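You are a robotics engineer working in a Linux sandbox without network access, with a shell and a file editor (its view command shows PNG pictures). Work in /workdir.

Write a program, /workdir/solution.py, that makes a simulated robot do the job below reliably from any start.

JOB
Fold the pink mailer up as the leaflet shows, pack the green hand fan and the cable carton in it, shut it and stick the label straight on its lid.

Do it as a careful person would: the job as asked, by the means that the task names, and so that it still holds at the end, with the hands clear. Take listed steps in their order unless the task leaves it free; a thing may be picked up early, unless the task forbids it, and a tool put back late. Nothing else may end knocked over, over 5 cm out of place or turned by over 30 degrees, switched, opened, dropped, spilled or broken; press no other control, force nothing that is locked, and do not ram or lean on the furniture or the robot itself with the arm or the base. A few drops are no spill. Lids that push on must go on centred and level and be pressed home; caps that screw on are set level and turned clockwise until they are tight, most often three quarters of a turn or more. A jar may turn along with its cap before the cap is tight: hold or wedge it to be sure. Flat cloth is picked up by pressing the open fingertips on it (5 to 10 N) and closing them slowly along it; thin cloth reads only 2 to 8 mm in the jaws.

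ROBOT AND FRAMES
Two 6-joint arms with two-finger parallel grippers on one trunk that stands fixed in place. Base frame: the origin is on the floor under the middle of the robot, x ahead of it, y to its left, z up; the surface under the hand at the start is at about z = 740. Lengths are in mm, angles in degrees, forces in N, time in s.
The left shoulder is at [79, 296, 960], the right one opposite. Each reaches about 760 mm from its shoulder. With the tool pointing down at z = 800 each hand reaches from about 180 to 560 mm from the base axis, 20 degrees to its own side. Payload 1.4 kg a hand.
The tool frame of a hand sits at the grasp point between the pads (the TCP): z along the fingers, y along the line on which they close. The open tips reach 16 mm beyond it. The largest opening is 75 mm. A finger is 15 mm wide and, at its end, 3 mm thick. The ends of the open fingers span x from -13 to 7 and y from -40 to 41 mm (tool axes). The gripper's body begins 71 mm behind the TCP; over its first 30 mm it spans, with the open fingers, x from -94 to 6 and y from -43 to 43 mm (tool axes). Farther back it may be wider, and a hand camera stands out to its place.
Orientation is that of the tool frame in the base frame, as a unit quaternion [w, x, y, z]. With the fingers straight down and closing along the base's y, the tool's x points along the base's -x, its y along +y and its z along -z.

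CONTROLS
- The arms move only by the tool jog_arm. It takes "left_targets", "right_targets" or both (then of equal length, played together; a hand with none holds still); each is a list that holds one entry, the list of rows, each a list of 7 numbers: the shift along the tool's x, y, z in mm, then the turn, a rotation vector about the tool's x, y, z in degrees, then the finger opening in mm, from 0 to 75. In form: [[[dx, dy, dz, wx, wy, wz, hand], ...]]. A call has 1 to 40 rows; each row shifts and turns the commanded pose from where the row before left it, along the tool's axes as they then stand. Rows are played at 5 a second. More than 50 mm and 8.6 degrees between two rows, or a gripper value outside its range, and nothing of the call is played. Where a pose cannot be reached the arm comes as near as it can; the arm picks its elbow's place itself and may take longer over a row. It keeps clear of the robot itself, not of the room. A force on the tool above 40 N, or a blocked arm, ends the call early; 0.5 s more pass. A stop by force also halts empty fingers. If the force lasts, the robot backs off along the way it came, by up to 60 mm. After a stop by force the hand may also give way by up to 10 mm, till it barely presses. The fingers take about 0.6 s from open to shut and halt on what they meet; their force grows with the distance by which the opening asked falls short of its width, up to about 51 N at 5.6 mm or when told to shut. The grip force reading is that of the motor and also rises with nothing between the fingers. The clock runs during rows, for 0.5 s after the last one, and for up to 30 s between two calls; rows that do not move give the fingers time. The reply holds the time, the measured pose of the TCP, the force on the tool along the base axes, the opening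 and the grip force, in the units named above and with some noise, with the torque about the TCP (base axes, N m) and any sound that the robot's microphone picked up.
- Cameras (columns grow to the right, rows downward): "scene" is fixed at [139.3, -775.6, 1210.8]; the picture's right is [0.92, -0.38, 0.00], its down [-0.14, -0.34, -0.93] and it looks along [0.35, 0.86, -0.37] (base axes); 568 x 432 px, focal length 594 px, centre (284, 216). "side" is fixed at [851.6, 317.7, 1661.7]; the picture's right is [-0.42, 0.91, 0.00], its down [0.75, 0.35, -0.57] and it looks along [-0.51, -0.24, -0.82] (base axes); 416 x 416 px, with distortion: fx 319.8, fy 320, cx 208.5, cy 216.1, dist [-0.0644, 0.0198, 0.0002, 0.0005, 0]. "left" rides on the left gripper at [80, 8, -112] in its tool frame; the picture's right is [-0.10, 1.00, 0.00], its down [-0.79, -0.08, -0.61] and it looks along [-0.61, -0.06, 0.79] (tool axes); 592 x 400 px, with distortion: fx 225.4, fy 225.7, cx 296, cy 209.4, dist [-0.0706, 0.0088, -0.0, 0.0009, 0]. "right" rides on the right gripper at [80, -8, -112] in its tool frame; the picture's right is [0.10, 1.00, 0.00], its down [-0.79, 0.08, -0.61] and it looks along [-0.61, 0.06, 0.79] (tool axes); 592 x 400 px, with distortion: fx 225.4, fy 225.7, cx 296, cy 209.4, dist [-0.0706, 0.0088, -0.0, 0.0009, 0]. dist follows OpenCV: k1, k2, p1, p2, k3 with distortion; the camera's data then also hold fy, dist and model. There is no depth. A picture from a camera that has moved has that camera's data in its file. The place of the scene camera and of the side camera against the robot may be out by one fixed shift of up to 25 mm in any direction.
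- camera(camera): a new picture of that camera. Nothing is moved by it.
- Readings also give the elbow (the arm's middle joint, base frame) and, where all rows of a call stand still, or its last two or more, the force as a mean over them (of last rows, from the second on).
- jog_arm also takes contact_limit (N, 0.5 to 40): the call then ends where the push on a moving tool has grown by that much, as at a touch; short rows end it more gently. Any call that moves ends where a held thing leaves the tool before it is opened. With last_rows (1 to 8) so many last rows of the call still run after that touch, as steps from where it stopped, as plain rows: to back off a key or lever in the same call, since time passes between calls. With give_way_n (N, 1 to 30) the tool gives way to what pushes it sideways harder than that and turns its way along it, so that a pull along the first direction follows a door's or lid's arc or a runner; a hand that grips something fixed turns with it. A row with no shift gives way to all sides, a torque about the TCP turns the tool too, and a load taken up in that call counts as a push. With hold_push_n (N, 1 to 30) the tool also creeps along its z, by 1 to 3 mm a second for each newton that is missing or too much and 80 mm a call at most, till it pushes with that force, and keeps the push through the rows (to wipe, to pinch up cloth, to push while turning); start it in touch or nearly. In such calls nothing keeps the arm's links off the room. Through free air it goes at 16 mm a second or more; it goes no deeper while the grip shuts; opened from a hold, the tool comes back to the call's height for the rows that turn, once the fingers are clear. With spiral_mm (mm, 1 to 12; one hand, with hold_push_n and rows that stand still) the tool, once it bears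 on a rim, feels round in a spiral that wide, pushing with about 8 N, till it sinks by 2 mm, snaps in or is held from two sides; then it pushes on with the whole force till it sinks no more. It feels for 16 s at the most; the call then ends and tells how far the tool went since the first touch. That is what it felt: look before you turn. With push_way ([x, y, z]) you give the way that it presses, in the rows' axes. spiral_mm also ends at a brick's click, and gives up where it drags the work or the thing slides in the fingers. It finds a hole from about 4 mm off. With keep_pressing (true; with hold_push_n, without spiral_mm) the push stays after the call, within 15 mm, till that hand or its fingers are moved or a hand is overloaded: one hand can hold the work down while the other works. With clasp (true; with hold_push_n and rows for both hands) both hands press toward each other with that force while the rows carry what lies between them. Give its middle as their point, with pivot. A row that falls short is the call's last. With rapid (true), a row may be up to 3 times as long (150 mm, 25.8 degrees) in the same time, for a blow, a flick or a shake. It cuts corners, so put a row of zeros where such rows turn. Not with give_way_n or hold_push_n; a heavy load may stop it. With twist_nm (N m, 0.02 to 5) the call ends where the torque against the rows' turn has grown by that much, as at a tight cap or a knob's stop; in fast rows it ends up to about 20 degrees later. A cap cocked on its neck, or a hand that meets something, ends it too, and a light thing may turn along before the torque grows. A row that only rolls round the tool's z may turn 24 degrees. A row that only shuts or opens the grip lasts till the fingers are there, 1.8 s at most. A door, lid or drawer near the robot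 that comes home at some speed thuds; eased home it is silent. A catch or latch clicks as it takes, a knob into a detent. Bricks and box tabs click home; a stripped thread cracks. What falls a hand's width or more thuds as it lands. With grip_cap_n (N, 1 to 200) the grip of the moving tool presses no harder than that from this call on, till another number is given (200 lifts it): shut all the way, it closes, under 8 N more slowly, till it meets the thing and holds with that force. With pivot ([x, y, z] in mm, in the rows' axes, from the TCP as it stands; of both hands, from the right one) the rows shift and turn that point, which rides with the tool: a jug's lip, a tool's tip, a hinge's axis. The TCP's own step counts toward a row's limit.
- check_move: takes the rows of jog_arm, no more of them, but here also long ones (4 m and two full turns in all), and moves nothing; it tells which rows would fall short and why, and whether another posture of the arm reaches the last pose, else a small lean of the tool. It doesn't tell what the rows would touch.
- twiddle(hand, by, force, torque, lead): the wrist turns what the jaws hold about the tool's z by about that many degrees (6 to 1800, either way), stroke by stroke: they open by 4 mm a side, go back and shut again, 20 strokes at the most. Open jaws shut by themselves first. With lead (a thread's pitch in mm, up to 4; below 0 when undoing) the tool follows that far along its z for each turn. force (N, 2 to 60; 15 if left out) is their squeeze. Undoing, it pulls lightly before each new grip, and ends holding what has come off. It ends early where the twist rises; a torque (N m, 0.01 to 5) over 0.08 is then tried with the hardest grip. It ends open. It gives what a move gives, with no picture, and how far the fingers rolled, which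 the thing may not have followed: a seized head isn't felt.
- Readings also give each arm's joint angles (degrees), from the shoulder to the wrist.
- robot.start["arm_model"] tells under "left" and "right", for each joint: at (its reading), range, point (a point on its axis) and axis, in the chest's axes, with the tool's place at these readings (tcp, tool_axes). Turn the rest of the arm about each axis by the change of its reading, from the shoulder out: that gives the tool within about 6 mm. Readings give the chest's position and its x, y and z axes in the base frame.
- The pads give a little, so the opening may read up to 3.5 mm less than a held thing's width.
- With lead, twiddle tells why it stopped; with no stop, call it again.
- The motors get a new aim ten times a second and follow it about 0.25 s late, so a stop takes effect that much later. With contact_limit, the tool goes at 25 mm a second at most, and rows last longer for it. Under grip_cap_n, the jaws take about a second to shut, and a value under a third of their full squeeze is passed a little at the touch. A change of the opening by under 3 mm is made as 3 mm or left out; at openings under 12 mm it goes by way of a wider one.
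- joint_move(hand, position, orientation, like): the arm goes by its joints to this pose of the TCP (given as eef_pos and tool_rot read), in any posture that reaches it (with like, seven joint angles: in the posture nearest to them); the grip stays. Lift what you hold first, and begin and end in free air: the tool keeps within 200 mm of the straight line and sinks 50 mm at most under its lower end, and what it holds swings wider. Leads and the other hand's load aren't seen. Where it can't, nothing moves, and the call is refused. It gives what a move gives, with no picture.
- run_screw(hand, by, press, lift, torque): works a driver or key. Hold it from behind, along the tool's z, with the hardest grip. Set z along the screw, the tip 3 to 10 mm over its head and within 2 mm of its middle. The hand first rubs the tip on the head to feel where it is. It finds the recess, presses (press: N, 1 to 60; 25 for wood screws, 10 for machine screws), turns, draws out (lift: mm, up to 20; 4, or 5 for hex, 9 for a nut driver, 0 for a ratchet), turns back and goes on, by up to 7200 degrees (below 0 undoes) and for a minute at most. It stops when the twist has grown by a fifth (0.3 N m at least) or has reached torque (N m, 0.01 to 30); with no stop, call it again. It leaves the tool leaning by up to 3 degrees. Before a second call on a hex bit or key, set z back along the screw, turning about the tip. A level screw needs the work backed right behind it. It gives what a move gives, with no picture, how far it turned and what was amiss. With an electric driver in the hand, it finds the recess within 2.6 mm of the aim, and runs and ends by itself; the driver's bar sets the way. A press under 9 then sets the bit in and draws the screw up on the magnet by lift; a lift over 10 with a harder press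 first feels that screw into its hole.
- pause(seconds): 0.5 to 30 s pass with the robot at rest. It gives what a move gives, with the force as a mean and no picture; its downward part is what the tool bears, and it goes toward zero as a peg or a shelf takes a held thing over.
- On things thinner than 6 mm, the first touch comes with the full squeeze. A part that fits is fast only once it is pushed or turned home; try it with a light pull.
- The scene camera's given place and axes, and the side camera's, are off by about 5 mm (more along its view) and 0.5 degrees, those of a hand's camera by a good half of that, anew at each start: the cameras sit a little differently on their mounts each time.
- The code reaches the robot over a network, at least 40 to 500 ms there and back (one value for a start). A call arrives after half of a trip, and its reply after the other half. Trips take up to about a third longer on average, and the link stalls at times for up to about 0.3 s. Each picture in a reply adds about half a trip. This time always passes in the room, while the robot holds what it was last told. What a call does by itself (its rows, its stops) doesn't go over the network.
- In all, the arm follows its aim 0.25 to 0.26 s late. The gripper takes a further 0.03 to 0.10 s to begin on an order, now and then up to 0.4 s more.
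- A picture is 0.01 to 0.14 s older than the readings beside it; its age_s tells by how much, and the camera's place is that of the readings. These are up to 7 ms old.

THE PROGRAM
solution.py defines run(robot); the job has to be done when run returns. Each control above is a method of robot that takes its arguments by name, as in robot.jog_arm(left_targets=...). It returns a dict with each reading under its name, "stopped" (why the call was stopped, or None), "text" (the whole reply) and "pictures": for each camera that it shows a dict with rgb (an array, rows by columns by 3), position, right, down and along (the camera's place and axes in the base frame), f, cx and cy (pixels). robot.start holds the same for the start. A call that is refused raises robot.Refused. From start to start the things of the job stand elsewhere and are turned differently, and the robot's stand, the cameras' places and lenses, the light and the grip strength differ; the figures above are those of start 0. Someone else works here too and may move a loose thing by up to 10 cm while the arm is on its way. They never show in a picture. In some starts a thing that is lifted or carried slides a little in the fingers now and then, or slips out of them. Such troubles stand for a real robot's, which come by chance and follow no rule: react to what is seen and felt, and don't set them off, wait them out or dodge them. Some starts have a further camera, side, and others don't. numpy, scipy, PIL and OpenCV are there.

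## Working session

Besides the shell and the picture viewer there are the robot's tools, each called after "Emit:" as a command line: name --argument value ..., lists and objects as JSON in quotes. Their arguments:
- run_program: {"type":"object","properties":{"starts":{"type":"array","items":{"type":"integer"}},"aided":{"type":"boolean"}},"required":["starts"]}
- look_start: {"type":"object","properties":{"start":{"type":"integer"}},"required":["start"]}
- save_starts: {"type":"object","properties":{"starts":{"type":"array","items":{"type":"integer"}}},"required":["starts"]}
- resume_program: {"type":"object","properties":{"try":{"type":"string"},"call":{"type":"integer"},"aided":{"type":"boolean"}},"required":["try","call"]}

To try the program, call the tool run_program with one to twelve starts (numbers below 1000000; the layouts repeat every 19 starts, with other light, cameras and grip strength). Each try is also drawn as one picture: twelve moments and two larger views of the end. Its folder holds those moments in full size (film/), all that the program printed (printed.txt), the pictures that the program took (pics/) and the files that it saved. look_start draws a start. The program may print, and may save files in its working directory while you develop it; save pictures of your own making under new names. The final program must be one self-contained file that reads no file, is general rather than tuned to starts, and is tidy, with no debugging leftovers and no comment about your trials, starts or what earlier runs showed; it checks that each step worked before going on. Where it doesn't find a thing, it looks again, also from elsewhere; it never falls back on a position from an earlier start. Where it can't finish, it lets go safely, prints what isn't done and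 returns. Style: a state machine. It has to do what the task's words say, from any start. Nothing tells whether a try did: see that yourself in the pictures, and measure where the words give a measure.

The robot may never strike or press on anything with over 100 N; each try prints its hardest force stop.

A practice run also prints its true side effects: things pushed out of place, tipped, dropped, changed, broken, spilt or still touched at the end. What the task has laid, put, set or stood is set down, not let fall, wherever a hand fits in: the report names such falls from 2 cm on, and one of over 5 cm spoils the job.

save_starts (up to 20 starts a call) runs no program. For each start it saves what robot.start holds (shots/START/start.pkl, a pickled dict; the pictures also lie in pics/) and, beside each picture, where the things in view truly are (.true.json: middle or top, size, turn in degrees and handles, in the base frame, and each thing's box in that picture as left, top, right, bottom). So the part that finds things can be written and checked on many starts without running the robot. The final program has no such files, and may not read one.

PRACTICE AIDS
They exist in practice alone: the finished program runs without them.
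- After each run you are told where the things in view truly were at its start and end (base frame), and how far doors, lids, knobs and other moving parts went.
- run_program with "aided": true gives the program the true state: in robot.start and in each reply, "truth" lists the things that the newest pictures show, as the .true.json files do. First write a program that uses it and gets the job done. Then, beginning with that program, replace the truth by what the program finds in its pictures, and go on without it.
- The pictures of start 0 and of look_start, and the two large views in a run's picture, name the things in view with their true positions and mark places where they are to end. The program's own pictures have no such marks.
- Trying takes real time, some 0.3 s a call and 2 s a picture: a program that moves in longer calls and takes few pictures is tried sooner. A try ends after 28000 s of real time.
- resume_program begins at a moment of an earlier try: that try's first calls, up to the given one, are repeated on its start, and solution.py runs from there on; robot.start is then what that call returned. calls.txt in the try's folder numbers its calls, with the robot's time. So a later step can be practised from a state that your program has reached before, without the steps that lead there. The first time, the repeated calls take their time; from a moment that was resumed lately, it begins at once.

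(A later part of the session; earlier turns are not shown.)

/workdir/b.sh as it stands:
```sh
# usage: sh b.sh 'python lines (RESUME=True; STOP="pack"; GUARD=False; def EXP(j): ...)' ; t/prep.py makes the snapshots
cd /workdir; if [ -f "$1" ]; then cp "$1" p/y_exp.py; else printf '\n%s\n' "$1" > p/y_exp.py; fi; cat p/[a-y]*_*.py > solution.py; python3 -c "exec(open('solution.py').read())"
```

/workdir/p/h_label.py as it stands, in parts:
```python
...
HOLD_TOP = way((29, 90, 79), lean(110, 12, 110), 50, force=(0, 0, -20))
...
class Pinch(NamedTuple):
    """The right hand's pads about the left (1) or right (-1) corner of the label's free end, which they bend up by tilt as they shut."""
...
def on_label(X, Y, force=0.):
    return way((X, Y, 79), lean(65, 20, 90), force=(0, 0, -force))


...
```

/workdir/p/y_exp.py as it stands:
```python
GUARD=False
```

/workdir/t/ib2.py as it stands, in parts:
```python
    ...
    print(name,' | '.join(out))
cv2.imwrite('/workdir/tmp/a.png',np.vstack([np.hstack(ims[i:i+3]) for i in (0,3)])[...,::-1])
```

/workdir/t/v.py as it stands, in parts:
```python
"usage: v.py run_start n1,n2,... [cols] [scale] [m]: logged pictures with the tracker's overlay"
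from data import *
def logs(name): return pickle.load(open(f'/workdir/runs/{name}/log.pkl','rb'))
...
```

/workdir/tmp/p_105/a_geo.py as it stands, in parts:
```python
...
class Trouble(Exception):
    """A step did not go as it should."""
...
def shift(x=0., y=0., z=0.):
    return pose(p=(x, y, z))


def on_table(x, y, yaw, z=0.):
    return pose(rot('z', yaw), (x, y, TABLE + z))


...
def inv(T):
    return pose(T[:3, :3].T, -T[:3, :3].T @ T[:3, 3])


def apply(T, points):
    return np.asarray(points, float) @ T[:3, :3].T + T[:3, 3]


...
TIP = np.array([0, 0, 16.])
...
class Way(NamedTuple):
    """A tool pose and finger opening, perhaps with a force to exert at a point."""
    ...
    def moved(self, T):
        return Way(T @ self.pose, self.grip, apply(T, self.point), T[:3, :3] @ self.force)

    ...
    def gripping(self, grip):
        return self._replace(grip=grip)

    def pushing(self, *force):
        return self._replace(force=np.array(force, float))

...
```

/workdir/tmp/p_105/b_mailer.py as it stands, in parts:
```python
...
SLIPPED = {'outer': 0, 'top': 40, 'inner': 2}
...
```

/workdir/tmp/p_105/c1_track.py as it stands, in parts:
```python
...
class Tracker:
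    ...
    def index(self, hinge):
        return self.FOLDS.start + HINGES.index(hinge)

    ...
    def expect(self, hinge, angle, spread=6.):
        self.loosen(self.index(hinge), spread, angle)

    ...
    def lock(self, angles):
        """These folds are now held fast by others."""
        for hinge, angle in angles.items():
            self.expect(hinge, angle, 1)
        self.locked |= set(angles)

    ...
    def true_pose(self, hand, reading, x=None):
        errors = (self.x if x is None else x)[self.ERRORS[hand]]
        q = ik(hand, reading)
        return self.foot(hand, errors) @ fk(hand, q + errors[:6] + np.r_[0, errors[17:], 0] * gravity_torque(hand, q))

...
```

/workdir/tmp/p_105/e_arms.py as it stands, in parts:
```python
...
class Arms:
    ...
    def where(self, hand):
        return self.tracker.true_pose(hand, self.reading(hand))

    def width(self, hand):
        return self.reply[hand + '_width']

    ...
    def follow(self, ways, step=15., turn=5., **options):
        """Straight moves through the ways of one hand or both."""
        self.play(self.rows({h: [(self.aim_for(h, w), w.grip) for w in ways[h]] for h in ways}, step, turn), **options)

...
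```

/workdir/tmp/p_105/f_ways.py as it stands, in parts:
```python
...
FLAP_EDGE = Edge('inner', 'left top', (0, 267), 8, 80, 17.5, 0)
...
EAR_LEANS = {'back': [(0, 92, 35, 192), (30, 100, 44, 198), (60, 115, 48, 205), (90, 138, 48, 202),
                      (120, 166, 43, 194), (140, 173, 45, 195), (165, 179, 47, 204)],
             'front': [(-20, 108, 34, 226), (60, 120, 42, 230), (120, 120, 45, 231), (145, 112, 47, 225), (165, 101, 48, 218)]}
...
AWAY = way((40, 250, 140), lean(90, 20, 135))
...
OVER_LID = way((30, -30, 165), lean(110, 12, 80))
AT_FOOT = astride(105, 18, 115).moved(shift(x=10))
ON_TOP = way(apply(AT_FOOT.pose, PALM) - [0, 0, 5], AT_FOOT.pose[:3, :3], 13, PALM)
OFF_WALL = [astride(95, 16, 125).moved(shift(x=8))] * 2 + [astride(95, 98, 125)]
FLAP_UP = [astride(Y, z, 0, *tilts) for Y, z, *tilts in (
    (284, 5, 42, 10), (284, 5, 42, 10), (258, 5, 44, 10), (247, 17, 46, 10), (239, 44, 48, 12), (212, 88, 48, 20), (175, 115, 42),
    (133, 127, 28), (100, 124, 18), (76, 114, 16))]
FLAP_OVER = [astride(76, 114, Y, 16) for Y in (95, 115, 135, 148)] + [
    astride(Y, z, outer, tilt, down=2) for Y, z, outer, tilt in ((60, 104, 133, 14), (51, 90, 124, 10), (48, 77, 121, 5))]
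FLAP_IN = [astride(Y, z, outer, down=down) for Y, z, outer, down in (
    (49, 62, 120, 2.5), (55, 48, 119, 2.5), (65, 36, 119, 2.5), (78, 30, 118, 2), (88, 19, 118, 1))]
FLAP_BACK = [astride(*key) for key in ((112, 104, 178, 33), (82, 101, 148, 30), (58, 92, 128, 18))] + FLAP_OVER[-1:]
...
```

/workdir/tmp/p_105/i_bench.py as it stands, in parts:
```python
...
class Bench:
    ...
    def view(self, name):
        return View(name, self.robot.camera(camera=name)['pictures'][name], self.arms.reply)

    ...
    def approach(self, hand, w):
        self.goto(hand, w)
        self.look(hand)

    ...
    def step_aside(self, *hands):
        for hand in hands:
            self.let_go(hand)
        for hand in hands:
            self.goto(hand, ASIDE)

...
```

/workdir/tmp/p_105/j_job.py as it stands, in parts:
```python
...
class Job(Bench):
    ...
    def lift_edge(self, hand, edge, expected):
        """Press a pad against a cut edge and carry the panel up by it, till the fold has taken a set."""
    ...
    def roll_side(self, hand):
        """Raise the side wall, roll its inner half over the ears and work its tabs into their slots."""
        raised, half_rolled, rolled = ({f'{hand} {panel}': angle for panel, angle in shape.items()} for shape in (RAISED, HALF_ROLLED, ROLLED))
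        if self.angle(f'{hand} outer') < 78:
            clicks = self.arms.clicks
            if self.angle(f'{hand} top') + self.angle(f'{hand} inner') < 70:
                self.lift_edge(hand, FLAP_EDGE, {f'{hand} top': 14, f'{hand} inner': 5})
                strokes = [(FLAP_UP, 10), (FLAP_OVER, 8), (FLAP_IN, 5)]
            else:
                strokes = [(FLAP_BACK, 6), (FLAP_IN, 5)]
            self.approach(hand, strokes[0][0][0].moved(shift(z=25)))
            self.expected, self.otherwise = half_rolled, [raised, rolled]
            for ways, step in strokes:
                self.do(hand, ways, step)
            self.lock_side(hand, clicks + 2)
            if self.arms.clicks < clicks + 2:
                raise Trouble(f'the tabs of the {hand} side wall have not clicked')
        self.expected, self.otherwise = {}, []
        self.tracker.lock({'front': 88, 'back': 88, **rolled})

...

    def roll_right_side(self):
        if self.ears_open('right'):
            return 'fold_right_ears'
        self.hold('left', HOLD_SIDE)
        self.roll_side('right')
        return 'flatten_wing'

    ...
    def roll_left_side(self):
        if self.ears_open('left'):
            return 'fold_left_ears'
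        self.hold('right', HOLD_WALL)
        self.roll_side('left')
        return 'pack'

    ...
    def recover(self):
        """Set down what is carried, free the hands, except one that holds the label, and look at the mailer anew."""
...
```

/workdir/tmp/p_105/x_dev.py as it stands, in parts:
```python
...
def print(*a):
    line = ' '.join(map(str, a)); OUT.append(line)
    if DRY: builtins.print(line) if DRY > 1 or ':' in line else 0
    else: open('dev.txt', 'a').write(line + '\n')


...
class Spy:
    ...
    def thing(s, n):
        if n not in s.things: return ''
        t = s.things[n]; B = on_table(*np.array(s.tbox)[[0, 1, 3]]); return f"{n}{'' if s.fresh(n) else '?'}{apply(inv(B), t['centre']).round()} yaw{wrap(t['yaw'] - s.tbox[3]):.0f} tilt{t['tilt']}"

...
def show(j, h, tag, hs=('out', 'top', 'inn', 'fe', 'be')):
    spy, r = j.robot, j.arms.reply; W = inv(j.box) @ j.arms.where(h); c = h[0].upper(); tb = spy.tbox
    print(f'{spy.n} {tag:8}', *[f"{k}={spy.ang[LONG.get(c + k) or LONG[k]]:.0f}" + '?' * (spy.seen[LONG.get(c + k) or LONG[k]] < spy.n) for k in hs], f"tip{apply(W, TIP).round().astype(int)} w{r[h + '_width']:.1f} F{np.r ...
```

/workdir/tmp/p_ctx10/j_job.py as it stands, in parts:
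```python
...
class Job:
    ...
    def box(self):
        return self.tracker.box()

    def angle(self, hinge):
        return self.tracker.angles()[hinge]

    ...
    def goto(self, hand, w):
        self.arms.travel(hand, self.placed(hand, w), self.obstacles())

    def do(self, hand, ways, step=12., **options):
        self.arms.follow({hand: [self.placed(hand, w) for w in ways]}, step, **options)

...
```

```bash
cd /workdir; python3 - <<'E'
s=open('p/j_job.py').read()
a=s.index("        if self.angle(f'{hand} outer') < 78:\n            clicks"); b=s.index("    def roll_right_side(self):")
s=s[:a]+'''        clicks, standing = self.arms.clicks + 2, self.angle(f'{hand} outer') > 78
        if standing or self.angle(f'{hand} top') + self.angle(f'{hand} inner') > 70:
            strokes = [(FLAP_BACK, 6), (FLAP_IN, 5)]
        else:
            self.lift_edge(hand, FLAP_EDGE, {f'{hand} top': 14, f'{hand} inner': 5})
            strokes = [(FLAP_UP, 10), (FLAP_OVER, 8), (FLAP_IN, 5)]
        self.approach(hand, strokes[0][0][0].moved(shift(z=25)))
        self.expected, self.otherwise = half_rolled, [raised, rolled]
        for ways, step in strokes:
            self.do(hand, ways, step)
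        squeezed = self.squeeze_side(hand)
        if squeezed:
            self.seat_tabs(hand, clicks)
        self.do(hand, OFF_WALL, 10, grip_cap_n=200)
        if self.arms.clicks < clicks and not (standing and squeezed):
            raise Trouble(f'the tabs of the {hand} side wall have not clicked')
        self.expected, self.otherwise = {}, []
        self.tracker.lock({'front': 88, 'back': 88, **rolled})

    def squeeze_side(self, hand):
        """Squeeze the wall's halves together; returns whether both lie flat between the fingers."""
        for _ in range(5):
            self.do(hand, [AT_FOOT.gripping(30)] + [AT_FOOT.gripping(0)] * 6, grip_cap_n=40)
            if self.arms.width(hand) < 5:
                for wall in EAR_LEANS:
                    self.tracker.expect(f'{hand} {wall} ear', 35)
                self.otherwise.append({f'{hand} {panel}': angle for panel, angle in SLIPPED.items()})
            if self.arms.width(hand) < 12:
                break
        return 5 <= self.arms.width(hand) < 12

    def seat_tabs(self, hand, clicks):
        """Bear down on the wall's top ever harder while the fingers shut and slacken; less hard after a stop by force."""
        seat, relief = [AT_FOOT.gripping(13)] * 4 + [ON_TOP], 0
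        self.do(hand, seat)
        for force in (23, 27, 30, 32, 34, 35, 35, 35):
            clicked, push = self.arms.clicks >= clicks, ON_TOP.pushing(.1 * force, 0, relief - force)
            try:
                self.do(hand, [push] * 3 + [push.gripping(0)] * 7 + [push] * 4)
            except Trouble:
                print('relief: at', force)  # dev
                relief += 5
                self.do(hand, seat)
            if clicked:
                break

'''+s[b:]
open('p/j_job.py','w').write(s)
E
cd t; python3 prep.py 105:114:351 105:128:350 105:129:266; cd ..
cat > tmp/e4.py <<'E'
RESUME=True; GUARD=False
def lab(j,tag):
    a=j.arms; t=j.robot.things['label']; print(j.robot.n,tag, j.robot.thing('label'), t.get('size'),'w',a.width('right'), 'tip',apply(inv(j.box)@a.where('right'),TIP).round(), 'lid',j.robot.things['lid']['centre'], a.reply['right_ft_force'], a.reply['left_ft_force'], apply(inv(j.box)@a.where('left'),TIP).round())
def EXP(j):
    arms=j.arms; st=j.robot.origin.split('_')[1]
    if st=='129':
        h='left'; j.expected={}; c=arms.clicks+2
        for ways,step in [(FLAP_UP, 10), (FLAP_OVER, 8), (FLAP_IN, 5)]: j.do(h,ways,step)
        print(j.squeeze_side(h)); show(j,h,'squeezed'); j.do(h,[AT_FOOT.gripping(13)]*4+[ON_TOP]); j.do(h, OFF_WALL, 10, grip_cap_n=200); show(j,h,'off')
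        j.expected,j.otherwise={'left outer':89,'left top':70,'left inner':105},[]; j.recover(); j.roll_left_side(); show(j,h,'relocked'); j.view('left'); show(j,h,'relocked')
        return 'done'
    j.pinch=Pinch(32,0,1); lab(j,'laid')
    j.goto('left', on_label(33,0).moved(shift(z=25)))
    for X,Y in ((33,0),(33,33)):
        j.do('left',[on_label(X,Y).moved(shift(z=14)),on_label(X,Y),on_label(X,Y,7),on_label(X,Y,7)],10); lab(j,'dab7')
        if st=='128': j.do('left',[on_label(X,Y,14)]*2,10); lab(j,'dab14')
        j.do('left',[on_label(X,Y),on_label(X,Y).moved(shift(z=14))],10)
    resting = Way(HOLD_TOP.pose, HOLD_TOP.grip)
    j.goto('left', resting.moved(shift(z=20))); j.do('left', [resting, HOLD_TOP], 10)
    free = Way(j.tracker.true_pose('right', arms.aim['right']) @ shift(y=-4), 10)
    arms.follow({'right':[free]*4},5); lab(j,'open')
    for x,z in ((5,1),(10,1),(15,2),(20,3),(25,4),(30,5),(40,8),(45,35)):
        arms.follow({'right':[free.moved(shift(*j.box[:3,:3]@(-x,0,z)))]},5); j.view('right'); lab(j,f'back{x}')
    j.do('left', [resting, resting.moved(shift(z=30))], 10); j.step_aside('right'); j.goto('left',OVER_LID); j.view('left'); lab(j,'end')
    return 'done'
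E
sh b.sh tmp/e4.py
```

```text
105:114:351 tack_label 351 jog_arm CALL 560
105:128:350 tack_label 350 jog_arm CALL 558
105:129:266 roll_left_side 254 camera CALL 413
```

Emit:
resume_program --try "105_start114" --call 560 --aided true

```text
start 114: the program ran to its end; ended at 849 s after 47 calls; force stops 0; side effects: none; picture: runs/106_start114/film.png
truly, at the start (base frame, mm): pink mailer middle [327.0, -46.0, 741.0], turned -95.0 degrees; green hand fan middle [279.0, 425.0, 761.0], turned 143.0 degrees; pink mailer inside top [331.0, -46.0, 743.0], turned -95.0 degrees; cable carton middle [506.0, 403.0, 749.0], turned -171.0 degrees; label middle [492.0, -310.0, 815.0], turned -108.0 degrees; pink mailer left inner wall middle [348.0, 185.0, 741.0], turned to 0.0 degrees (shut 90.0, open 0.0); pink mailer left wall top middle [344.0, 145.0, 741.0], turned to 0.0 degrees (shut 90.0, open 0.0); pink mailer front wall middle [228.0, -37.0, 741.0], turned to 0.0 degrees (shut 90.0, open 0.0); pink mailer right outer wall middle [313.0, -196.0, 741.0], turned to -0.0 degrees (shut 90.0, open 0.0); pink mailer right front ear middle [217.0, -174.0, 741.0], turned to -0.0 degrees (shut 90.0, open 0.0); pink mailer back wall middle [425.0, -55.0, 741.0], turned to -0.0 degrees (shut 90.0, open 0.0); pink mailer left outer wall middle [341.0, 104.0, 741.0], turned to 0.0 degrees (shut 90.0, open 0.0); pink mailer right back ear middle [411.0, -192.0, 741.0], turned to 0.0 degrees (shut 90.0, open 0.0); pink mailer right wall top middle [309.0, -237.0, 741.0], turned to 0.0 degrees (shut 90.0, open 0.0); pink mailer left front ear middle [242.0, 100.0, 741.0], turned to -0.0 degrees (shut 90.0, open 0.0); pink mailer right inner wall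 middle [305.0, -277.0, 741.0], turned to 0.0 degrees (shut 90.0, open 0.0)
truly, at the end (base frame, mm): pink mailer middle [375.0, 130.0, 741.0], turned -92.0 degrees; green hand fan middle [375.0, 138.0, 764.0], turned 176.0 degrees; pink mailer inside top [379.0, 130.0, 743.0], turned -92.0 degrees; cable carton middle [381.0, 183.0, 780.0], turned 178.0 degrees; label middle [380.0, 131.0, 820.0], turned -92.0 degrees; pink mailer lid middle [376.0, 130.0, 818.0], turned to 87.6 degrees (shut 90.0, open 0.0); pink mailer right wall top middle [371.0, 20.0, 817.0], turned to 89.0 degrees (shut 90.0, open 0.0); pink mailer right outer wall middle [371.0, 17.0, 779.0], turned to 89.6 degrees (shut 90.0, open 0.0); pink mailer right lid wing middle [371.0, 30.0, 790.0], turned to 92.7 degrees (shut 90.0, open 0.0); pink mailer right inner wall middle [371.0, 24.0, 780.0], turned to 90.4 degrees (shut 90.0, open 0.0); pink mailer right front ear middle [337.0, 22.0, 778.0], turned to 89.5 degrees (shut 90.0, open 0.0); pink mailer back wall middle [436.0, 128.0, 779.0], turned to 90.9 degrees (shut 90.0, open 0.0); pink mailer tuck flap middle [316.0, 133.0, 785.0], turned to 92.1 degrees (shut 90.0, open 0.0); pink mailer front wall middle [313.0, 133.0, 779.0], turned to 89.3 degrees (shut 90.0, open 0.0); pink mailer left wall top middle [379.0, 240.0, 816.0], turned to 91.0 degrees (shut 90.0, open 0.0); pink mailer left lid wing middle [379.0, 231.0, 790.0], turned to 91.8 degrees (shut 90.0, open 0.0)
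truly, parts that move: pink mailer left inner wall turns from 90 (shut) to 0 (open) degrees: 0 at the start, 0 to 107.4 on the way, 88.4 at the end; pink mailer left wall top turns from 90 (shut) to 0 (open) degrees: 0 at the start, 0 to 99.5 on the way, 91 at the end; pink mailer front wall turns from 90 (shut) to 0 (open) degrees: 0 at the start, 0 to 146.9 on the way, 89.3 at the end; pink mailer right outer wall turns from 90 (shut) to 0 (open) degrees: -0 at the start, -0.1 to 90.3 on the way, 89.6 at the end; pink mailer right front ear turns from 90 (shut) to 0 (open) degrees: -0 at the start, -24.4 to 151.2 on the way, 89.5 at the end; pink mailer back wall turns from 90 (shut) to 0 (open) degrees: -0 at the start, -1.2 to 149.6 on the way, 90.9 at the end; pink mailer left outer wall turns from 90 (shut) to 0 (open) degrees: 0 at the start, -0.1 to 90.3 on the way, 89.6 at the end; pink mailer right back ear turns from 90 (shut) to 0 (open) degrees: 0 at the start, -33 to 157.8 on the way, 89.6 at the end
done  t=848 0 troubles
```

Emit:
resume_program --try "105_start128" --call 558 --aided true

```text
start 128: the program ran to its end; ended at 854 s after 51 calls; force stops 0; side effects: mb label is still touched; picture: runs/107_start128/film.png
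truly, at the start (base frame, mm): pink mailer middle [351.0, 18.0, 741.0], turned -56.0 degrees; green hand fan middle [257.0, 363.0, 761.0], turned 169.0 degrees; pink mailer inside top [355.0, 20.0, 743.0], turned -56.0 degrees; cable carton middle [427.0, 356.0, 749.0], turned 126.0 degrees; label middle [546.0, -324.0, 815.0], turned -67.0 degrees; pink mailer left back ear middle [357.0, 187.0, 741.0], turned to 0.0 degrees (shut 90.0, open 0.0); pink mailer left lid wing middle [443.0, 235.0, 741.0], turned to 0.0 degrees (shut 90.0, open 0.0); pink mailer left inner wall middle [223.0, 212.0, 741.0], turned to 0.0 degrees (shut 90.0, open 0.0); pink mailer left wall top middle [245.0, 178.0, 742.0], turned to -0.0 degrees (shut 90.0, open 0.0); pink mailer front wall middle [269.0, -36.0, 742.0], turned to -0.0 degrees (shut 90.0, open 0.0); pink mailer left outer wall middle [268.0, 144.0, 742.0], turned to 0.0 degrees (shut 90.0, open 0.0); pink mailer right front ear middle [346.0, -151.0, 742.0], turned to -0.0 degrees (shut 90.0, open 0.0); pink mailer left front ear middle [194.0, 79.0, 742.0], turned to -0.0 degrees (shut 90.0, open 0.0); pink mailer right outer wall middle [435.0, -108.0, 741.0], turned to 0.0 degrees (shut 90.0, open 0.0); pink mailer back wall middle [434.0, 73.0, 741.0], turned to 0.0 degrees (shut 90.0, open 0.0); pink mailer lid middle [515.0, 127.0, 741.0], turned to -0.0 degrees (shut 90.0, open 0.0)
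truly, at the end (base frame, mm): pink mailer middle [376.0, 24.0, 741.0], turned -92.0 degrees; green hand fan middle [375.0, 28.0, 764.0], turned 178.0 degrees; pink mailer inside top [380.0, 24.0, 743.0], turned -92.0 degrees; cable carton middle [377.0, 75.0, 780.0], turned -4.0 degrees; label middle [343.0, -162.0, 823.0], turned 179.0 degrees; pink mailer right wall top middle [373.0, -86.0, 817.0], turned to 89.3 degrees (shut 90.0, open 0.0); pink mailer lid middle [376.0, 24.0, 814.0], turned to 91.2 degrees (shut 90.0, open 0.0); pink mailer right outer wall middle [373.0, -90.0, 779.0], turned to 89.6 degrees (shut 90.0, open 0.0); pink mailer right lid wing middle [375.0, -77.0, 786.0], turned to 91.8 degrees (shut 90.0, open 0.0); pink mailer right inner wall middle [373.0, -83.0, 780.0], turned to 90.1 degrees (shut 90.0, open 0.0); pink mailer right front ear middle [339.0, -85.0, 778.0], turned to 89.5 degrees (shut 90.0, open 0.0); pink mailer right back ear middle [406.0, -87.0, 777.0], turned to 89.6 degrees (shut 90.0, open 0.0); pink mailer back wall middle [437.0, 22.0, 779.0], turned to 90.9 degrees (shut 90.0, open 0.0); pink mailer tuck flap middle [317.0, 25.0, 778.0], turned to 88.4 degrees (shut 90.0, open 0.0); pink mailer front wall middle [314.0, 26.0, 779.0], turned to 89.4 degrees (shut 90.0, open 0.0); pink mailer left wall top middle [379.0, 134.0, 816.0], turned to 91.4 degrees (shut 90.0, open 0.0)
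truly, parts that move: pink mailer left back ear turns from 90 (shut) to 0 (open) degrees: 0 at the start, -32.6 to 155.3 on the way, 89.6 at the end; pink mailer left lid wing turns from 90 (shut) to 0 (open) degrees: 0 at the start, -2.9 to 172 on the way, 92 at the end; pink mailer left inner wall turns from 90 (shut) to 0 (open) degrees: 0 at the start, 0 to 108.7 on the way, 88 at the end; pink mailer left wall top turns from 90 (shut) to 0 (open) degrees: -0 at the start, -0 to 99.4 on the way, 91.4 at the end; pink mailer front wall turns from 90 (shut) to 0 (open) degrees: -0 at the start, -0 to 146.2 on the way, 89.4 at the end; pink mailer left outer wall turns from 90 (shut) to 0 (open) degrees: 0 at the start, -0.1 to 90.3 on the way, 89.6 at the end; pink mailer right front ear turns from 90 (shut) to 0 (open) degrees: -0 at the start, -22.4 to 153.1 on the way, 89.5 at the end; pink mailer left front ear turns from 90 (shut) to 0 (open) degrees: -0 at the start, -22.4 to 157.1 on the way, 89.6 at the end
done  t=854 0 troubles
```

```bash
cd /workdir; ls -d runs/10[6-9]*; for d in runs/106_start114 runs/107_start128; do cut -c1-220 $d/dev.txt; done
```

```text
runs/106_start114
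runs/107_start128
from /workdir/tmp/snaps/105_114_351.pkl 0.36
351 laid label[ 5.  1. 89.] yaw-90 tilt2 [100.0, 100.0, 0.0] w 0.0 tip [-24.  30.  91.] lid [376.0, 130.0, 819.0] [-0.2, -1.3, 1.2] [-2.2, 0.3, -0.1] [ 41. 249. 138.]
353 dab7 label[ 5.  1. 88.] yaw-90 tilt2 [100.0, 100.0, 0.0] w 0.0 tip [-24.  30.  91.] lid [376.0, 130.0, 818.0] [-0.9, -0.4, 0.6] [-0.6, 0.0, 6.5] [35. -0. 80.]
355 dab7 label[ 5.  1. 88.] yaw-90 tilt2 [100.0, 100.0, 0.0] w 0.0 tip [-24.  30.  91.] lid [376.0, 130.0, 818.0] [0.0, 0.0, -0.2] [0.8, -0.8, 7.5] [36. 31. 80.]
359 open label[ 5.  1. 86.] yaw-90 tilt1 [100.0, 100.0, 0.0] w 10.1 tip [-23.  30.  90.] lid [375.0, 130.0, 818.0] [-0.6, -1.2, -0.6] [2.3, -0.3, 17.4] [29. 87. 77.]
361 back5 label[ 5.  1. 85.] yaw-90 tilt1 [100.0, 100.0, 0.0] w 10.1 tip [-26.  30.  89.] lid [375.0, 130.0, 818.0] [1.1, 9.3, -2.1] [1.1, -1.5, 17.7] [29. 87. 78.]
363 back10 label[ 5.  1. 84.] yaw-90 tilt1 [100.0, 100.0, 0.0] w 10.1 tip [-28.  29.  88.] lid [375.0, 130.0, 818.0] [0.1, -1.7, 0.4] [1.2, 0.1, 17.8] [29. 87. 77.]
365 back15 label[ 5.  1. 83.] yaw-90 tilt1 [100.0, 100.0, 0.0] w 10.1 tip [-34.  29.  90.] lid [375.0, 130.0, 818.0] [-0.5, -6.9, 0.4] [1.5, -0.1, 17.6] [29. 87. 78.]
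367 back20 label[ 5.  1. 82.] yaw-90 tilt1 [100.0, 100.0, 0.0] w 10.1 tip [-39.  29.  90.] lid [375.0, 130.0, 818.0] [1.1, 2.1, -0.7] [0.5, -0.6, 17.6] [29. 87. 77.]
369 back25 label[ 5.  1. 80.] yaw-90 tilt1 [100.0, 100.0, 0.0] w 10.1 tip [-45.  28.  89.] lid [375.0, 130.0, 818.0] [0.3, -3.3, 0.4] [1.6, -0.4, 17.7] [29. 87. 78.]
371 back30 label[ 5.  1. 80.] yaw-90 tilt1 [100.0, 100.0, 0.0] w 10.1 tip [-50.  28.  90.] lid [375.0, 130.0, 818.0] [1.4, 0.0, 0.1] [1.5, -0.2, 18.4] [29. 87. 77.]
373 back40 label[ 5.  1. 80.] yaw-90 tilt1 [100.0, 100.0, 0.0] w 10.1 tip [-60.  28.  94.] lid [375.0, 130.0, 818.0] [0.5, 0.6, -0.3] [1.7, 0.5, 18.3] [29. 87. 77.]
375 back45 label[ 5.  1. 80.] yaw-90 tilt1 [100.0, 100.0, 0.0] w 10.1 tip [-65.  28. 118.] lid [375.0, 130.0, 818.0] [0.6, -4.9, -1.5] [0.1, -0.7, 18.3] [29. 87. 78.]
379 end label[ 5.  1. 80.] yaw-90 tilt1 [100.0, 100.0, 0.0] w 0.0 tip [  -1. -201.  120.] lid [376.0, 130.0, 818.0] [1.5, 0.7, 0.4] [-1.7, 0.7, -0.6] [ 29. -28. 165.]
#379 end box[375. 130.  -2.] err[ 4.2 -1.3  0.3]
fan[-0.  8. 24.] yaw178 tilt4 carton[ 4. 53. 40.] yaw-180 tilt4 label[ 5.  1. 80.] yaw-90 tilt1
from /workdir/tmp/snaps/105_128_350.pkl 0.32
350 laid label[ 4.  1. 87.] yaw-91 tilt4 [100.0, 100.0, 0.0] w 0.0 tip [-25.  34.  89.] lid [374.0, 34.0, 814.0] [0.2, -0.3, 0.0] [0.5, -0.4, 1.2] [ 41. 247. 137.]
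352 dab7 label[ 4.  1. 87.] yaw-91 tilt5 [100.0, 100.0, 0.0] w 0.2 tip [-25.  34.  89.] lid [374.0, 34.0, 814.0] [-0.5, -0.3, 0.3] [-1.2, 1.2, 6.4] [31. -3. 79.]
353 dab14 label[ 4.  1. 87.] yaw-91 tilt5 [100.0, 100.0, 0.0] w 0.2 tip [-25.  34.  89.] lid [374.0, 34.0, 814.0] [-0.2, 0.2, 0.0] [0.4, -1.1, 13.2] [32. -3. 78.]
355 dab7 label[ 4.  1. 87.] yaw-90 tilt5 [100.0, 100.0, 0.0] w 0.2 tip [-25.  33.  89.] lid [374.0, 34.0, 814.0] [-0.9, -0.5, 1.2] [1.6, -0.2, 7.1] [32. 30. 79.]
356 dab14 label[ 4.  1. 87.] yaw-90 tilt5 [100.0, 100.0, 0.0] w 0.2 tip [-25.  33.  89.] lid [374.0, 34.0, 814.0] [-0.3, 0.4, 0.8] [1.7, -2.2, 14.0] [32. 30. 78.]
360 open label[ 5. -2. 84.] yaw-90 tilt2 [100.0, 100.0, 0.0] w 10.3 tip [-24.  31.  87.] lid [374.0, 34.0, 814.0] [0.4, 1.2, 0.1] [-0.6, -0.8, 17.7] [26. 88. 76.]
362 back5 label[ 4. -4. 84.] yaw-91 tilt3 [100.0, 100.0, 0.0] w 10.3 tip [-27.  31.  87.] lid [374.0, 34.0, 814.0] [0.1, -2.4, -0.3] [-1.0, -1.2, 18.7] [26. 88. 76.]
364 back10 label[-1. -2. 84.] yaw-91 tilt3 [100.0, 100.0, 0.0] w 10.3 tip [-32.  31.  87.] lid [374.0, 34.0, 814.0] [1.6, 3.6, -1.7] [-0.6, -1.4, 17.4] [26. 88. 76.]
366 back15 label[-6. -3. 83.] yaw-91 tilt2 [100.0, 100.0, 0.0] w 10.3 tip [-37.  31.  86.] lid [374.0, 34.0, 814.0] [0.1, 0.1, -0.7] [-0.8, -0.3, 17.9] [26. 88. 76.]
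368 back20 label[-12.  -2.  84.] yaw-91 tilt3 [100.0, 100.0, 0.0] w 10.3 tip [-43.  32.  87.] lid [374.0, 34.0, 814.0] [1.5, 3.2, -2.4] [0.0, -1.3, 18.2] [26. 88. 76.]
370 back25 label[-16.  -3.  83.] yaw-91 tilt3 [100.0, 100.0, 0.0] w 10.3 tip [-47.  31.  87.] lid [374.0, 34.0, 814.0] [0.8, -0.5, -0.8] [-0.5, -0.2, 17.6] [26. 88. 76.]
372 back30 label[-23.  -3.  85.] yaw-91 tilt4 [100.0, 100.0, 0.0] w 10.3 tip [-53.  31.  89.] lid [374.0, 34.0, 814.0] [0.9, -2.1, 0.2] [-0.6, -0.8, 18.0] [26. 88. 76.]
374 back40 label[-33.  -3.  85.] yaw-90 tilt5 [100.0, 100.0, 0.0] w 10.3 tip [-64.  30.  91.] lid [374.0, 34.0, 814.0] [0.0, 1.2, -0.7] [-0.6, -0.9, 17.9] [26. 88. 76.]
376 back45 label[-41.  -2.  99.] yaw-90 tilt24 [100.0, 100.0, 0.0] w 10.3 tip [-68.  30. 117.] lid [374.0, 34.0, 814.0] [0.5, 0.1, -0.6] [0.4, -1.6, 18.3] [26. 88. 76.]
380 end label[ -26. -187.   83.] yaw-179 tilt101 [100.0, 100.0, 0.0] w 0.0 tip [  -2. -202.  119.] lid [376.0, 24.0, 814.0] [0.2, 0.5, -0.2] [-1.7, 1.3, -1.0] [ 26. -38. 166.]
#380 end box[376.  24.  -2.] err[-1.6 11.8 -0.1]
fan[-1.  4. 24.] yaw-180 tilt4 carton[-1. 51. 40.] yaw-2 tilt4 label[ -26. -187.   83.] yaw-179 tilt101
```

```bash
cd /workdir/t; python3 - <<'E'
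from v import *
ims=[]
def add(name,n,box):
    L=logs(name); l=next(l for l in L if l['call']=='camera' and l['n']>=n); im=l['r']['pictures'][l['kw']['camera']]['rgb'][box[1]:box[1]+210,box[0]:box[0]+240,::-1]
    im=cv2.resize(im,None,fx=2,fy=2,interpolation=cv2.INTER_CUBIC); cv2.putText(im,f'{name[-3:]} {l["n"]}',(4,20),0,.7,(0,255,255),2); ims.append(im)
add('105_start128',348,(110,0)); add('107_start128',362,(180,10)); add('107_start128',372,(180,10)); add('107_start128',376,(180,10)); add('106_start114',361,(180,10)); add('106_start114',367,(180,10))
cv2.imwrite('/workdir/tmp/a.png',np.vstack([np.hstack(ims[i:i+3]) for i in (0,3)]))
L=logs('107_start128'); print([t for t in L[3]['r']['truth'] if 'label' in t['name']]); print(L[3]['things']['label'])
E
```

```text
[{'name': 'label', 'centre': [378.0, 35.0, 827.0], 'size': [100.0, 100.0, 0.0], 'yaw': -93.0, 'tilt': 4, 'foot_top_z': [816.0, 838.0]}]
{'name': 'label', 'centre': [378.0, 35.0, 827.0], 'size': [100.0, 100.0, 0.0], 'yaw': -93.0, 'tilt': 4, 'foot_top_z': [816.0, 838.0]}
```

View /workdir/tmp/a.png

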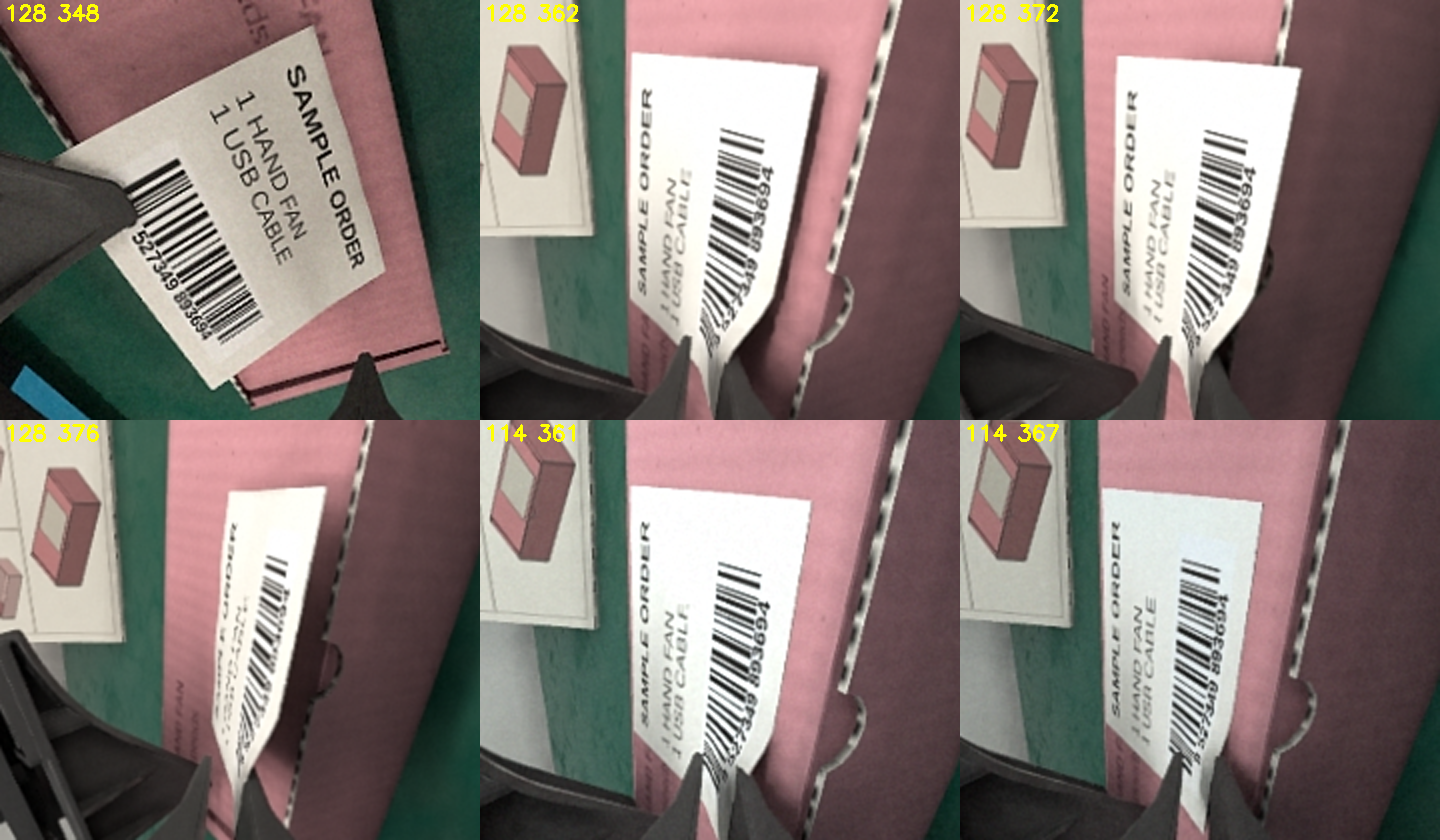

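```bash
cd /workdir; cat > tmp/e5.py <<'E'
RESUME=True; GUARD=False
def lab(j,tag):
    a=j.arms; j.view('right'); t=j.robot.things['label']; print(j.robot.n,tag, np.subtract(t['centre'],j.robot.things['lid']['centre']), t['tilt'], t.get('foot_top_z'),'w',a.width('right'), 'tip',apply(inv(j.box)@a.where('right'),TIP).round(), 'lid',j.robot.things['lid']['centre'], a.reply['right_ft_force'], a.reply['left_ft_force'], apply(inv(j.box)@a.where('left'),TIP).round())
def EXP(j):
    arms=j.arms; j.pinch=Pinch(32,0,1); lab(j,'laid')
    base=Way(j.tracker.true_pose('right', arms.aim['right']))
    def go(x,z): arms.follow({'right':[base.moved(shift(*j.box[:3,:3]@(x,0,z)))]},3)
    def test(tag,z=0):
        j.goto('left',AWAY); go(-9,z); lab(j,tag+' pulled'); go(0,z); lab(j,tag+' back')
    def dab(X,Y,F,t):
        j.goto('left', on_label(X,Y).moved(shift(z=25))); j.do('left',[on_label(X,Y),on_label(X,Y,F)],10); j.robot.pause(seconds=t); lab(j,f'dab {X} {Y}'); j.do('left',[on_label(X,Y),on_label(X,Y).moved(shift(z=20))],10)
    dab(38,0,14,3); test('long')
    try: dab(5,0,8,.5); test('centre')
    except Trouble as t: print(t)
    go(0,-5); lab(j,'lower'); test('lower',-5)
    return 'done'
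E
sh b.sh tmp/e5.py
```

```text
(no output)
```

Emit:
resume_program --try "105_start128" --call 558 --aided true

```text
start 128: the program ran to its end; ended at 849 s after 44 calls; force stops 0; side effects: mb label is still touched; picture: runs/108_start128/film.png
truly, at the start (base frame, mm): pink mailer middle [351.0, 18.0, 741.0], turned -56.0 degrees; green hand fan middle [257.0, 363.0, 761.0], turned 169.0 degrees; pink mailer inside top [355.0, 20.0, 743.0], turned -56.0 degrees; cable carton middle [427.0, 356.0, 749.0], turned 126.0 degrees; label middle [546.0, -324.0, 815.0], turned -67.0 degrees; pink mailer left back ear middle [357.0, 187.0, 741.0], turned to 0.0 degrees (shut 90.0, open 0.0); pink mailer left lid wing middle [443.0, 235.0, 741.0], turned to 0.0 degrees (shut 90.0, open 0.0); pink mailer left inner wall middle [223.0, 212.0, 741.0], turned to 0.0 degrees (shut 90.0, open 0.0); pink mailer left wall top middle [245.0, 178.0, 742.0], turned to -0.0 degrees (shut 90.0, open 0.0); pink mailer front wall middle [269.0, -36.0, 742.0], turned to -0.0 degrees (shut 90.0, open 0.0); pink mailer left outer wall middle [268.0, 144.0, 742.0], turned to 0.0 degrees (shut 90.0, open 0.0); pink mailer right front ear middle [346.0, -151.0, 742.0], turned to -0.0 degrees (shut 90.0, open 0.0); pink mailer left front ear middle [194.0, 79.0, 742.0], turned to -0.0 degrees (shut 90.0, open 0.0); pink mailer right outer wall middle [435.0, -108.0, 741.0], turned to 0.0 degrees (shut 90.0, open 0.0); pink mailer back wall middle [434.0, 73.0, 741.0], turned to 0.0 degrees (shut 90.0, open 0.0); pink mailer lid middle [515.0, 127.0, 741.0], turned to -0.0 degrees (shut 90.0, open 0.0)
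truly, at the end (base frame, mm): label middle [375.0, 34.0, 824.0], turned -93.0 degrees; pink mailer lid middle [376.0, 34.0, 814.0], turned to 91.3 degrees (shut 90.0, open 0.0); pink mailer front wall middle [314.0, 36.0, 779.0], turned to 89.4 degrees (shut 90.0, open 0.0); pink mailer tuck flap middle [317.0, 36.0, 778.0], turned to 88.3 degrees (shut 90.0, open 0.0); pink mailer left wall top middle [380.0, 144.0, 816.0], turned to 91.4 degrees (shut 90.0, open 0.0); pink mailer left lid wing middle [381.0, 134.0, 786.0], turned to 92.7 degrees (shut 90.0, open 0.0); pink mailer left inner wall middle [379.0, 140.0, 779.0], turned to 88.0 degrees (shut 90.0, open 0.0); pink mailer left outer wall middle [380.0, 147.0, 779.0], turned to 89.6 degrees (shut 90.0, open 0.0); pink mailer back wall middle [436.0, 32.0, 779.0], turned to 90.9 degrees (shut 90.0, open 0.0); pink mailer right wall top middle [371.0, -76.0, 817.0], turned to 90.0 degrees (shut 90.0, open 0.0); pink mailer right outer wall middle [371.0, -80.0, 779.0], turned to 89.6 degrees (shut 90.0, open 0.0)
truly, parts that move: pink mailer left back ear turns from 90 (shut) to 0 (open) degrees: 0 at the start, 0 to 0 on the way, 0 at the end; pink mailer left lid wing turns from 90 (shut) to 0 (open) degrees: 0 at the start, 0 to 92.7 on the way, 92.7 at the end; pink mailer left inner wall turns from 90 (shut) to 0 (open) degrees: 0 at the start, 0 to 88 on the way, 88 at the end; pink mailer left wall top turns from 90 (shut) to 0 (open) degrees: -0 at the start, -0 to 91.5 on the way, 91.4 at the end; pink mailer front wall turns from 90 (shut) to 0 (open) degrees: -0 at the start, -0 to 89.4 on the way, 89.4 at the end; pink mailer left outer wall turns from 90 (shut) to 0 (open) degrees: 0 at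 the start, 0 to 89.6 on the way, 89.6 at the end; pink mailer right front ear turns from 90 (shut) to 0 (open) degrees: -0 at the start, -0 to -0 on the way, -0 at the end; pink mailer left front ear turns from 90 (shut) to 0 (open) degrees: -0 at the start, -0 to -0 on the way, -0 at the end
done  t=849 0 troubles
```

```bash
cd /workdir; cut -c1-220 runs/108_start128/dev.txt
```

```text
from /workdir/tmp/snaps/105_128_350.pkl 0.32
351 laid [ 4.  1. 13.] 4 [817.0, 838.0] w 0.0 tip [-25.  34.  89.] lid [374.0, 34.0, 814.0] [0.2, -0.3, 0.0] [0.5, -0.4, 1.2] [ 41. 247. 137.]
355 dab 38 0 [ 4.  1. 13.] 5 [816.0, 838.0] w 0.2 tip [-25.  34.  89.] lid [374.0, 34.0, 814.0] [-0.8, 0.8, 0.3] [0.4, -0.9, 13.5] [37. -2. 78.]
359 long pulled [-1.  0. 10.] 1 [815.0, 835.0] w 0.2 tip [-32.  34.  86.] lid [374.0, 34.0, 815.0] [1.2, 3.3, -1.3] [1.3, -1.3, 0.3] [ 42. 249. 139.]
361 long back [ 0.  0. 10.] 2 [815.0, 835.0] w 0.2 tip [-27.  33.  86.] lid [376.0, 34.0, 815.0] [-1.3, 0.4, -0.2] [1.0, 0.0, 0.3] [ 42. 249. 139.]
365 dab 5 0 [ 0.  0. 10.] 2 [814.0, 834.0] w 0.2 tip [-27.  33.  85.] lid [376.0, 34.0, 814.0] [-0.8, 0.6, 0.7] [-0.1, 1.3, 6.1] [ 3. -1. 78.]
369 centre pulled [-1.  1. 10.] 2 [814.0, 834.0] w 0.2 tip [-31.  34.  85.] lid [375.0, 33.0, 814.0] [2.4, 3.5, 0.6] [0.3, -0.2, 0.3] [ 40. 246. 138.]
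371 centre back [-1.  1. 10.] 2 [814.0, 834.0] w 0.2 tip [-28.  32.  85.] lid [375.0, 33.0, 814.0] [-1.3, 0.9, 1.2] [0.5, 0.1, -0.2] [ 40. 246. 138.]
373 lower [-1.  0. 10.] 2 [814.0, 834.0] w 0.2 tip [-28.  33.  84.] lid [376.0, 34.0, 814.0] [-2.4, -2.2, 2.4] [1.1, 0.0, -0.2] [ 40. 246. 138.]
376 lower pulled [-1.  0. 10.] 2 [814.0, 833.0] w 0.2 tip [-30.  34.  84.] lid [376.0, 34.0, 814.0] [0.3, 0.2, 0.5] [0.7, -0.4, 0.2] [ 40. 246. 138.]
378 lower back [-1.  0. 10.] 2 [814.0, 833.0] w 0.2 tip [-28.  33.  84.] lid [376.0, 34.0, 814.0] [-0.9, 0.6, 2.1] [1.0, -0.5, -0.5] [ 40. 246. 138.]
#378 end box[374.  34.  -2.] err[ 0.4  1.8 -0.1]?
fan?[-1.  1. 24.] yaw-180 tilt4 carton?[-1. 48. 40.] yaw-2 tilt4 label[ 1.  0. 84.] yaw-91 tilt2
```

```bash
cd /workdir/t; python3 - <<'E'
from v import *
import glob
for d in sorted(glob.glob('/workdir/runs/105_start*')):
    name=d.split('/')[-1]; L=logs(name); out=[]; last=None
    for l in L:
        if l['call']!='camera' and any(s in l['stack'] for s in ('shut_lid',)):
            r=l['r']; out.append(f"{l['ang']['lid']:.1f} F{r['left_ft_force'][2]:.0f}"+'*'*r['text'].count('click')+'!'*bool(r['stopped']))
    aft=[(l['stack'][1][:5],round(l['ang']['lid'],1),'*'*l['r'].get('text','').count('click')) for l in L if len(l['stack'])>1 and 'label' in l['stack'][1] and 'lid' in l['seen']]
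    ch=[a for a,b in zip(aft[1:],aft) if abs(a[1]-b[1])>.5 or a[2]]
    T=L[-1]['things']; B=on_table(*np.array(L[-1]['tbox'])[[0,1,3]])
    print(name[9:],' | '.join(out[-4:]),ch, 'fan',apply(inv(B),T['fan']['centre']).round(),T['fan'].get('foot_top_z'),'carton',apply(inv(B),T['carton']['centre']).round(),T['carton'].get('foot_top_z'))
E
```

```text
114 66.2 F5 | 61.7 F0 | 87.8 F10 | 87.5 F-3 [('relea', 87.8, ''), ('press', 91.5, '')] fan [ 8.  8. 24.] [736.0, 792.0] carton [14. 53. 40.] [770.0, 791.0]
116 63.0 F4 | 60.7 F-0 | 87.8 F10 | 87.7 F-1 [] fan [ 2.  5. 24.] [736.0, 792.0] carton [10. 54. 40.] [770.0, 791.0]
119 66.1 F5 | 61.4 F1 | 87.9 F9 | 87.6 F-2 [] fan [-3.  5. 24.] [736.0, 792.0] carton [ 3. 53. 40.] [770.0, 791.0]
121 65.3 F5 | 62.0 F0 | 87.6 F9 | 87.4 F-1 [('lay_l', 86.8, ''), ('relea', 87.7, '')] fan [-1.  9. 24.] [736.0, 792.0] carton [ 2. 54. 40.] [770.0, 791.0]
122 63.7 F5 | 60.1 F2 | 87.6 F10 | 87.3 F-2 [] fan [-1.  9. 24.] [736.0, 792.0] carton [ 0. 53. 41.] [770.0, 791.0]
124 63.8 F4 | 61.3 F0 | 91.2 F9 | 91.2 F-1 [] fan [ 0.  0. 24.] [736.0, 792.0] carton [ 5. 53. 40.] [769.0, 790.0]
126 65.0 F6 | 61.7 F2 | 87.7 F10 | 87.4 F-1 [] fan [-1.  9. 24.] [736.0, 792.0] carton [ 4. 54. 40.] [770.0, 791.0]
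127 61.8 F7 | 60.3 F1 | 87.9 F10 | 87.5 F1 [('lay_l', 86.8, ''), ('relea', 87.9, '')] fan [-1.  6. 24.] [736.0, 792.0] carton [ 4. 51. 40.] [770.0, 791.0]
128 64.8 F5 | 60.8 F-0 | 91.2 F6 | 91.2 F-1 [] fan [-1.  1. 24.] [736.0, 792.0] carton [-1. 48. 40.] [770.0, 791.0]
129 65.1 F5 | 62.4 F0 | 86.7 F12 | 86.4 F-1 [] fan [-1. -9. 24.] [738.0, 790.0] carton [-2. 40. 42.] [772.0, 792.0]
131 64.0 F4 | 60.8 F1 | 87.5 F10 | 87.3 F-2 [('relea', 87.6, '')] fan [-4. 10. 24.] [736.0, 792.0] carton [23. 50. 33.] [743.0, 804.0]
132 63.6 F4 | 59.5 F1 | 87.7 F10 | 87.4 F-0 [('tack_', 85.6, ''), ('relea', 87.7, '')] fan [-5. 10. 24.] [736.0, 792.0] carton [23. 50. 32.] [743.0, 802.0]
```

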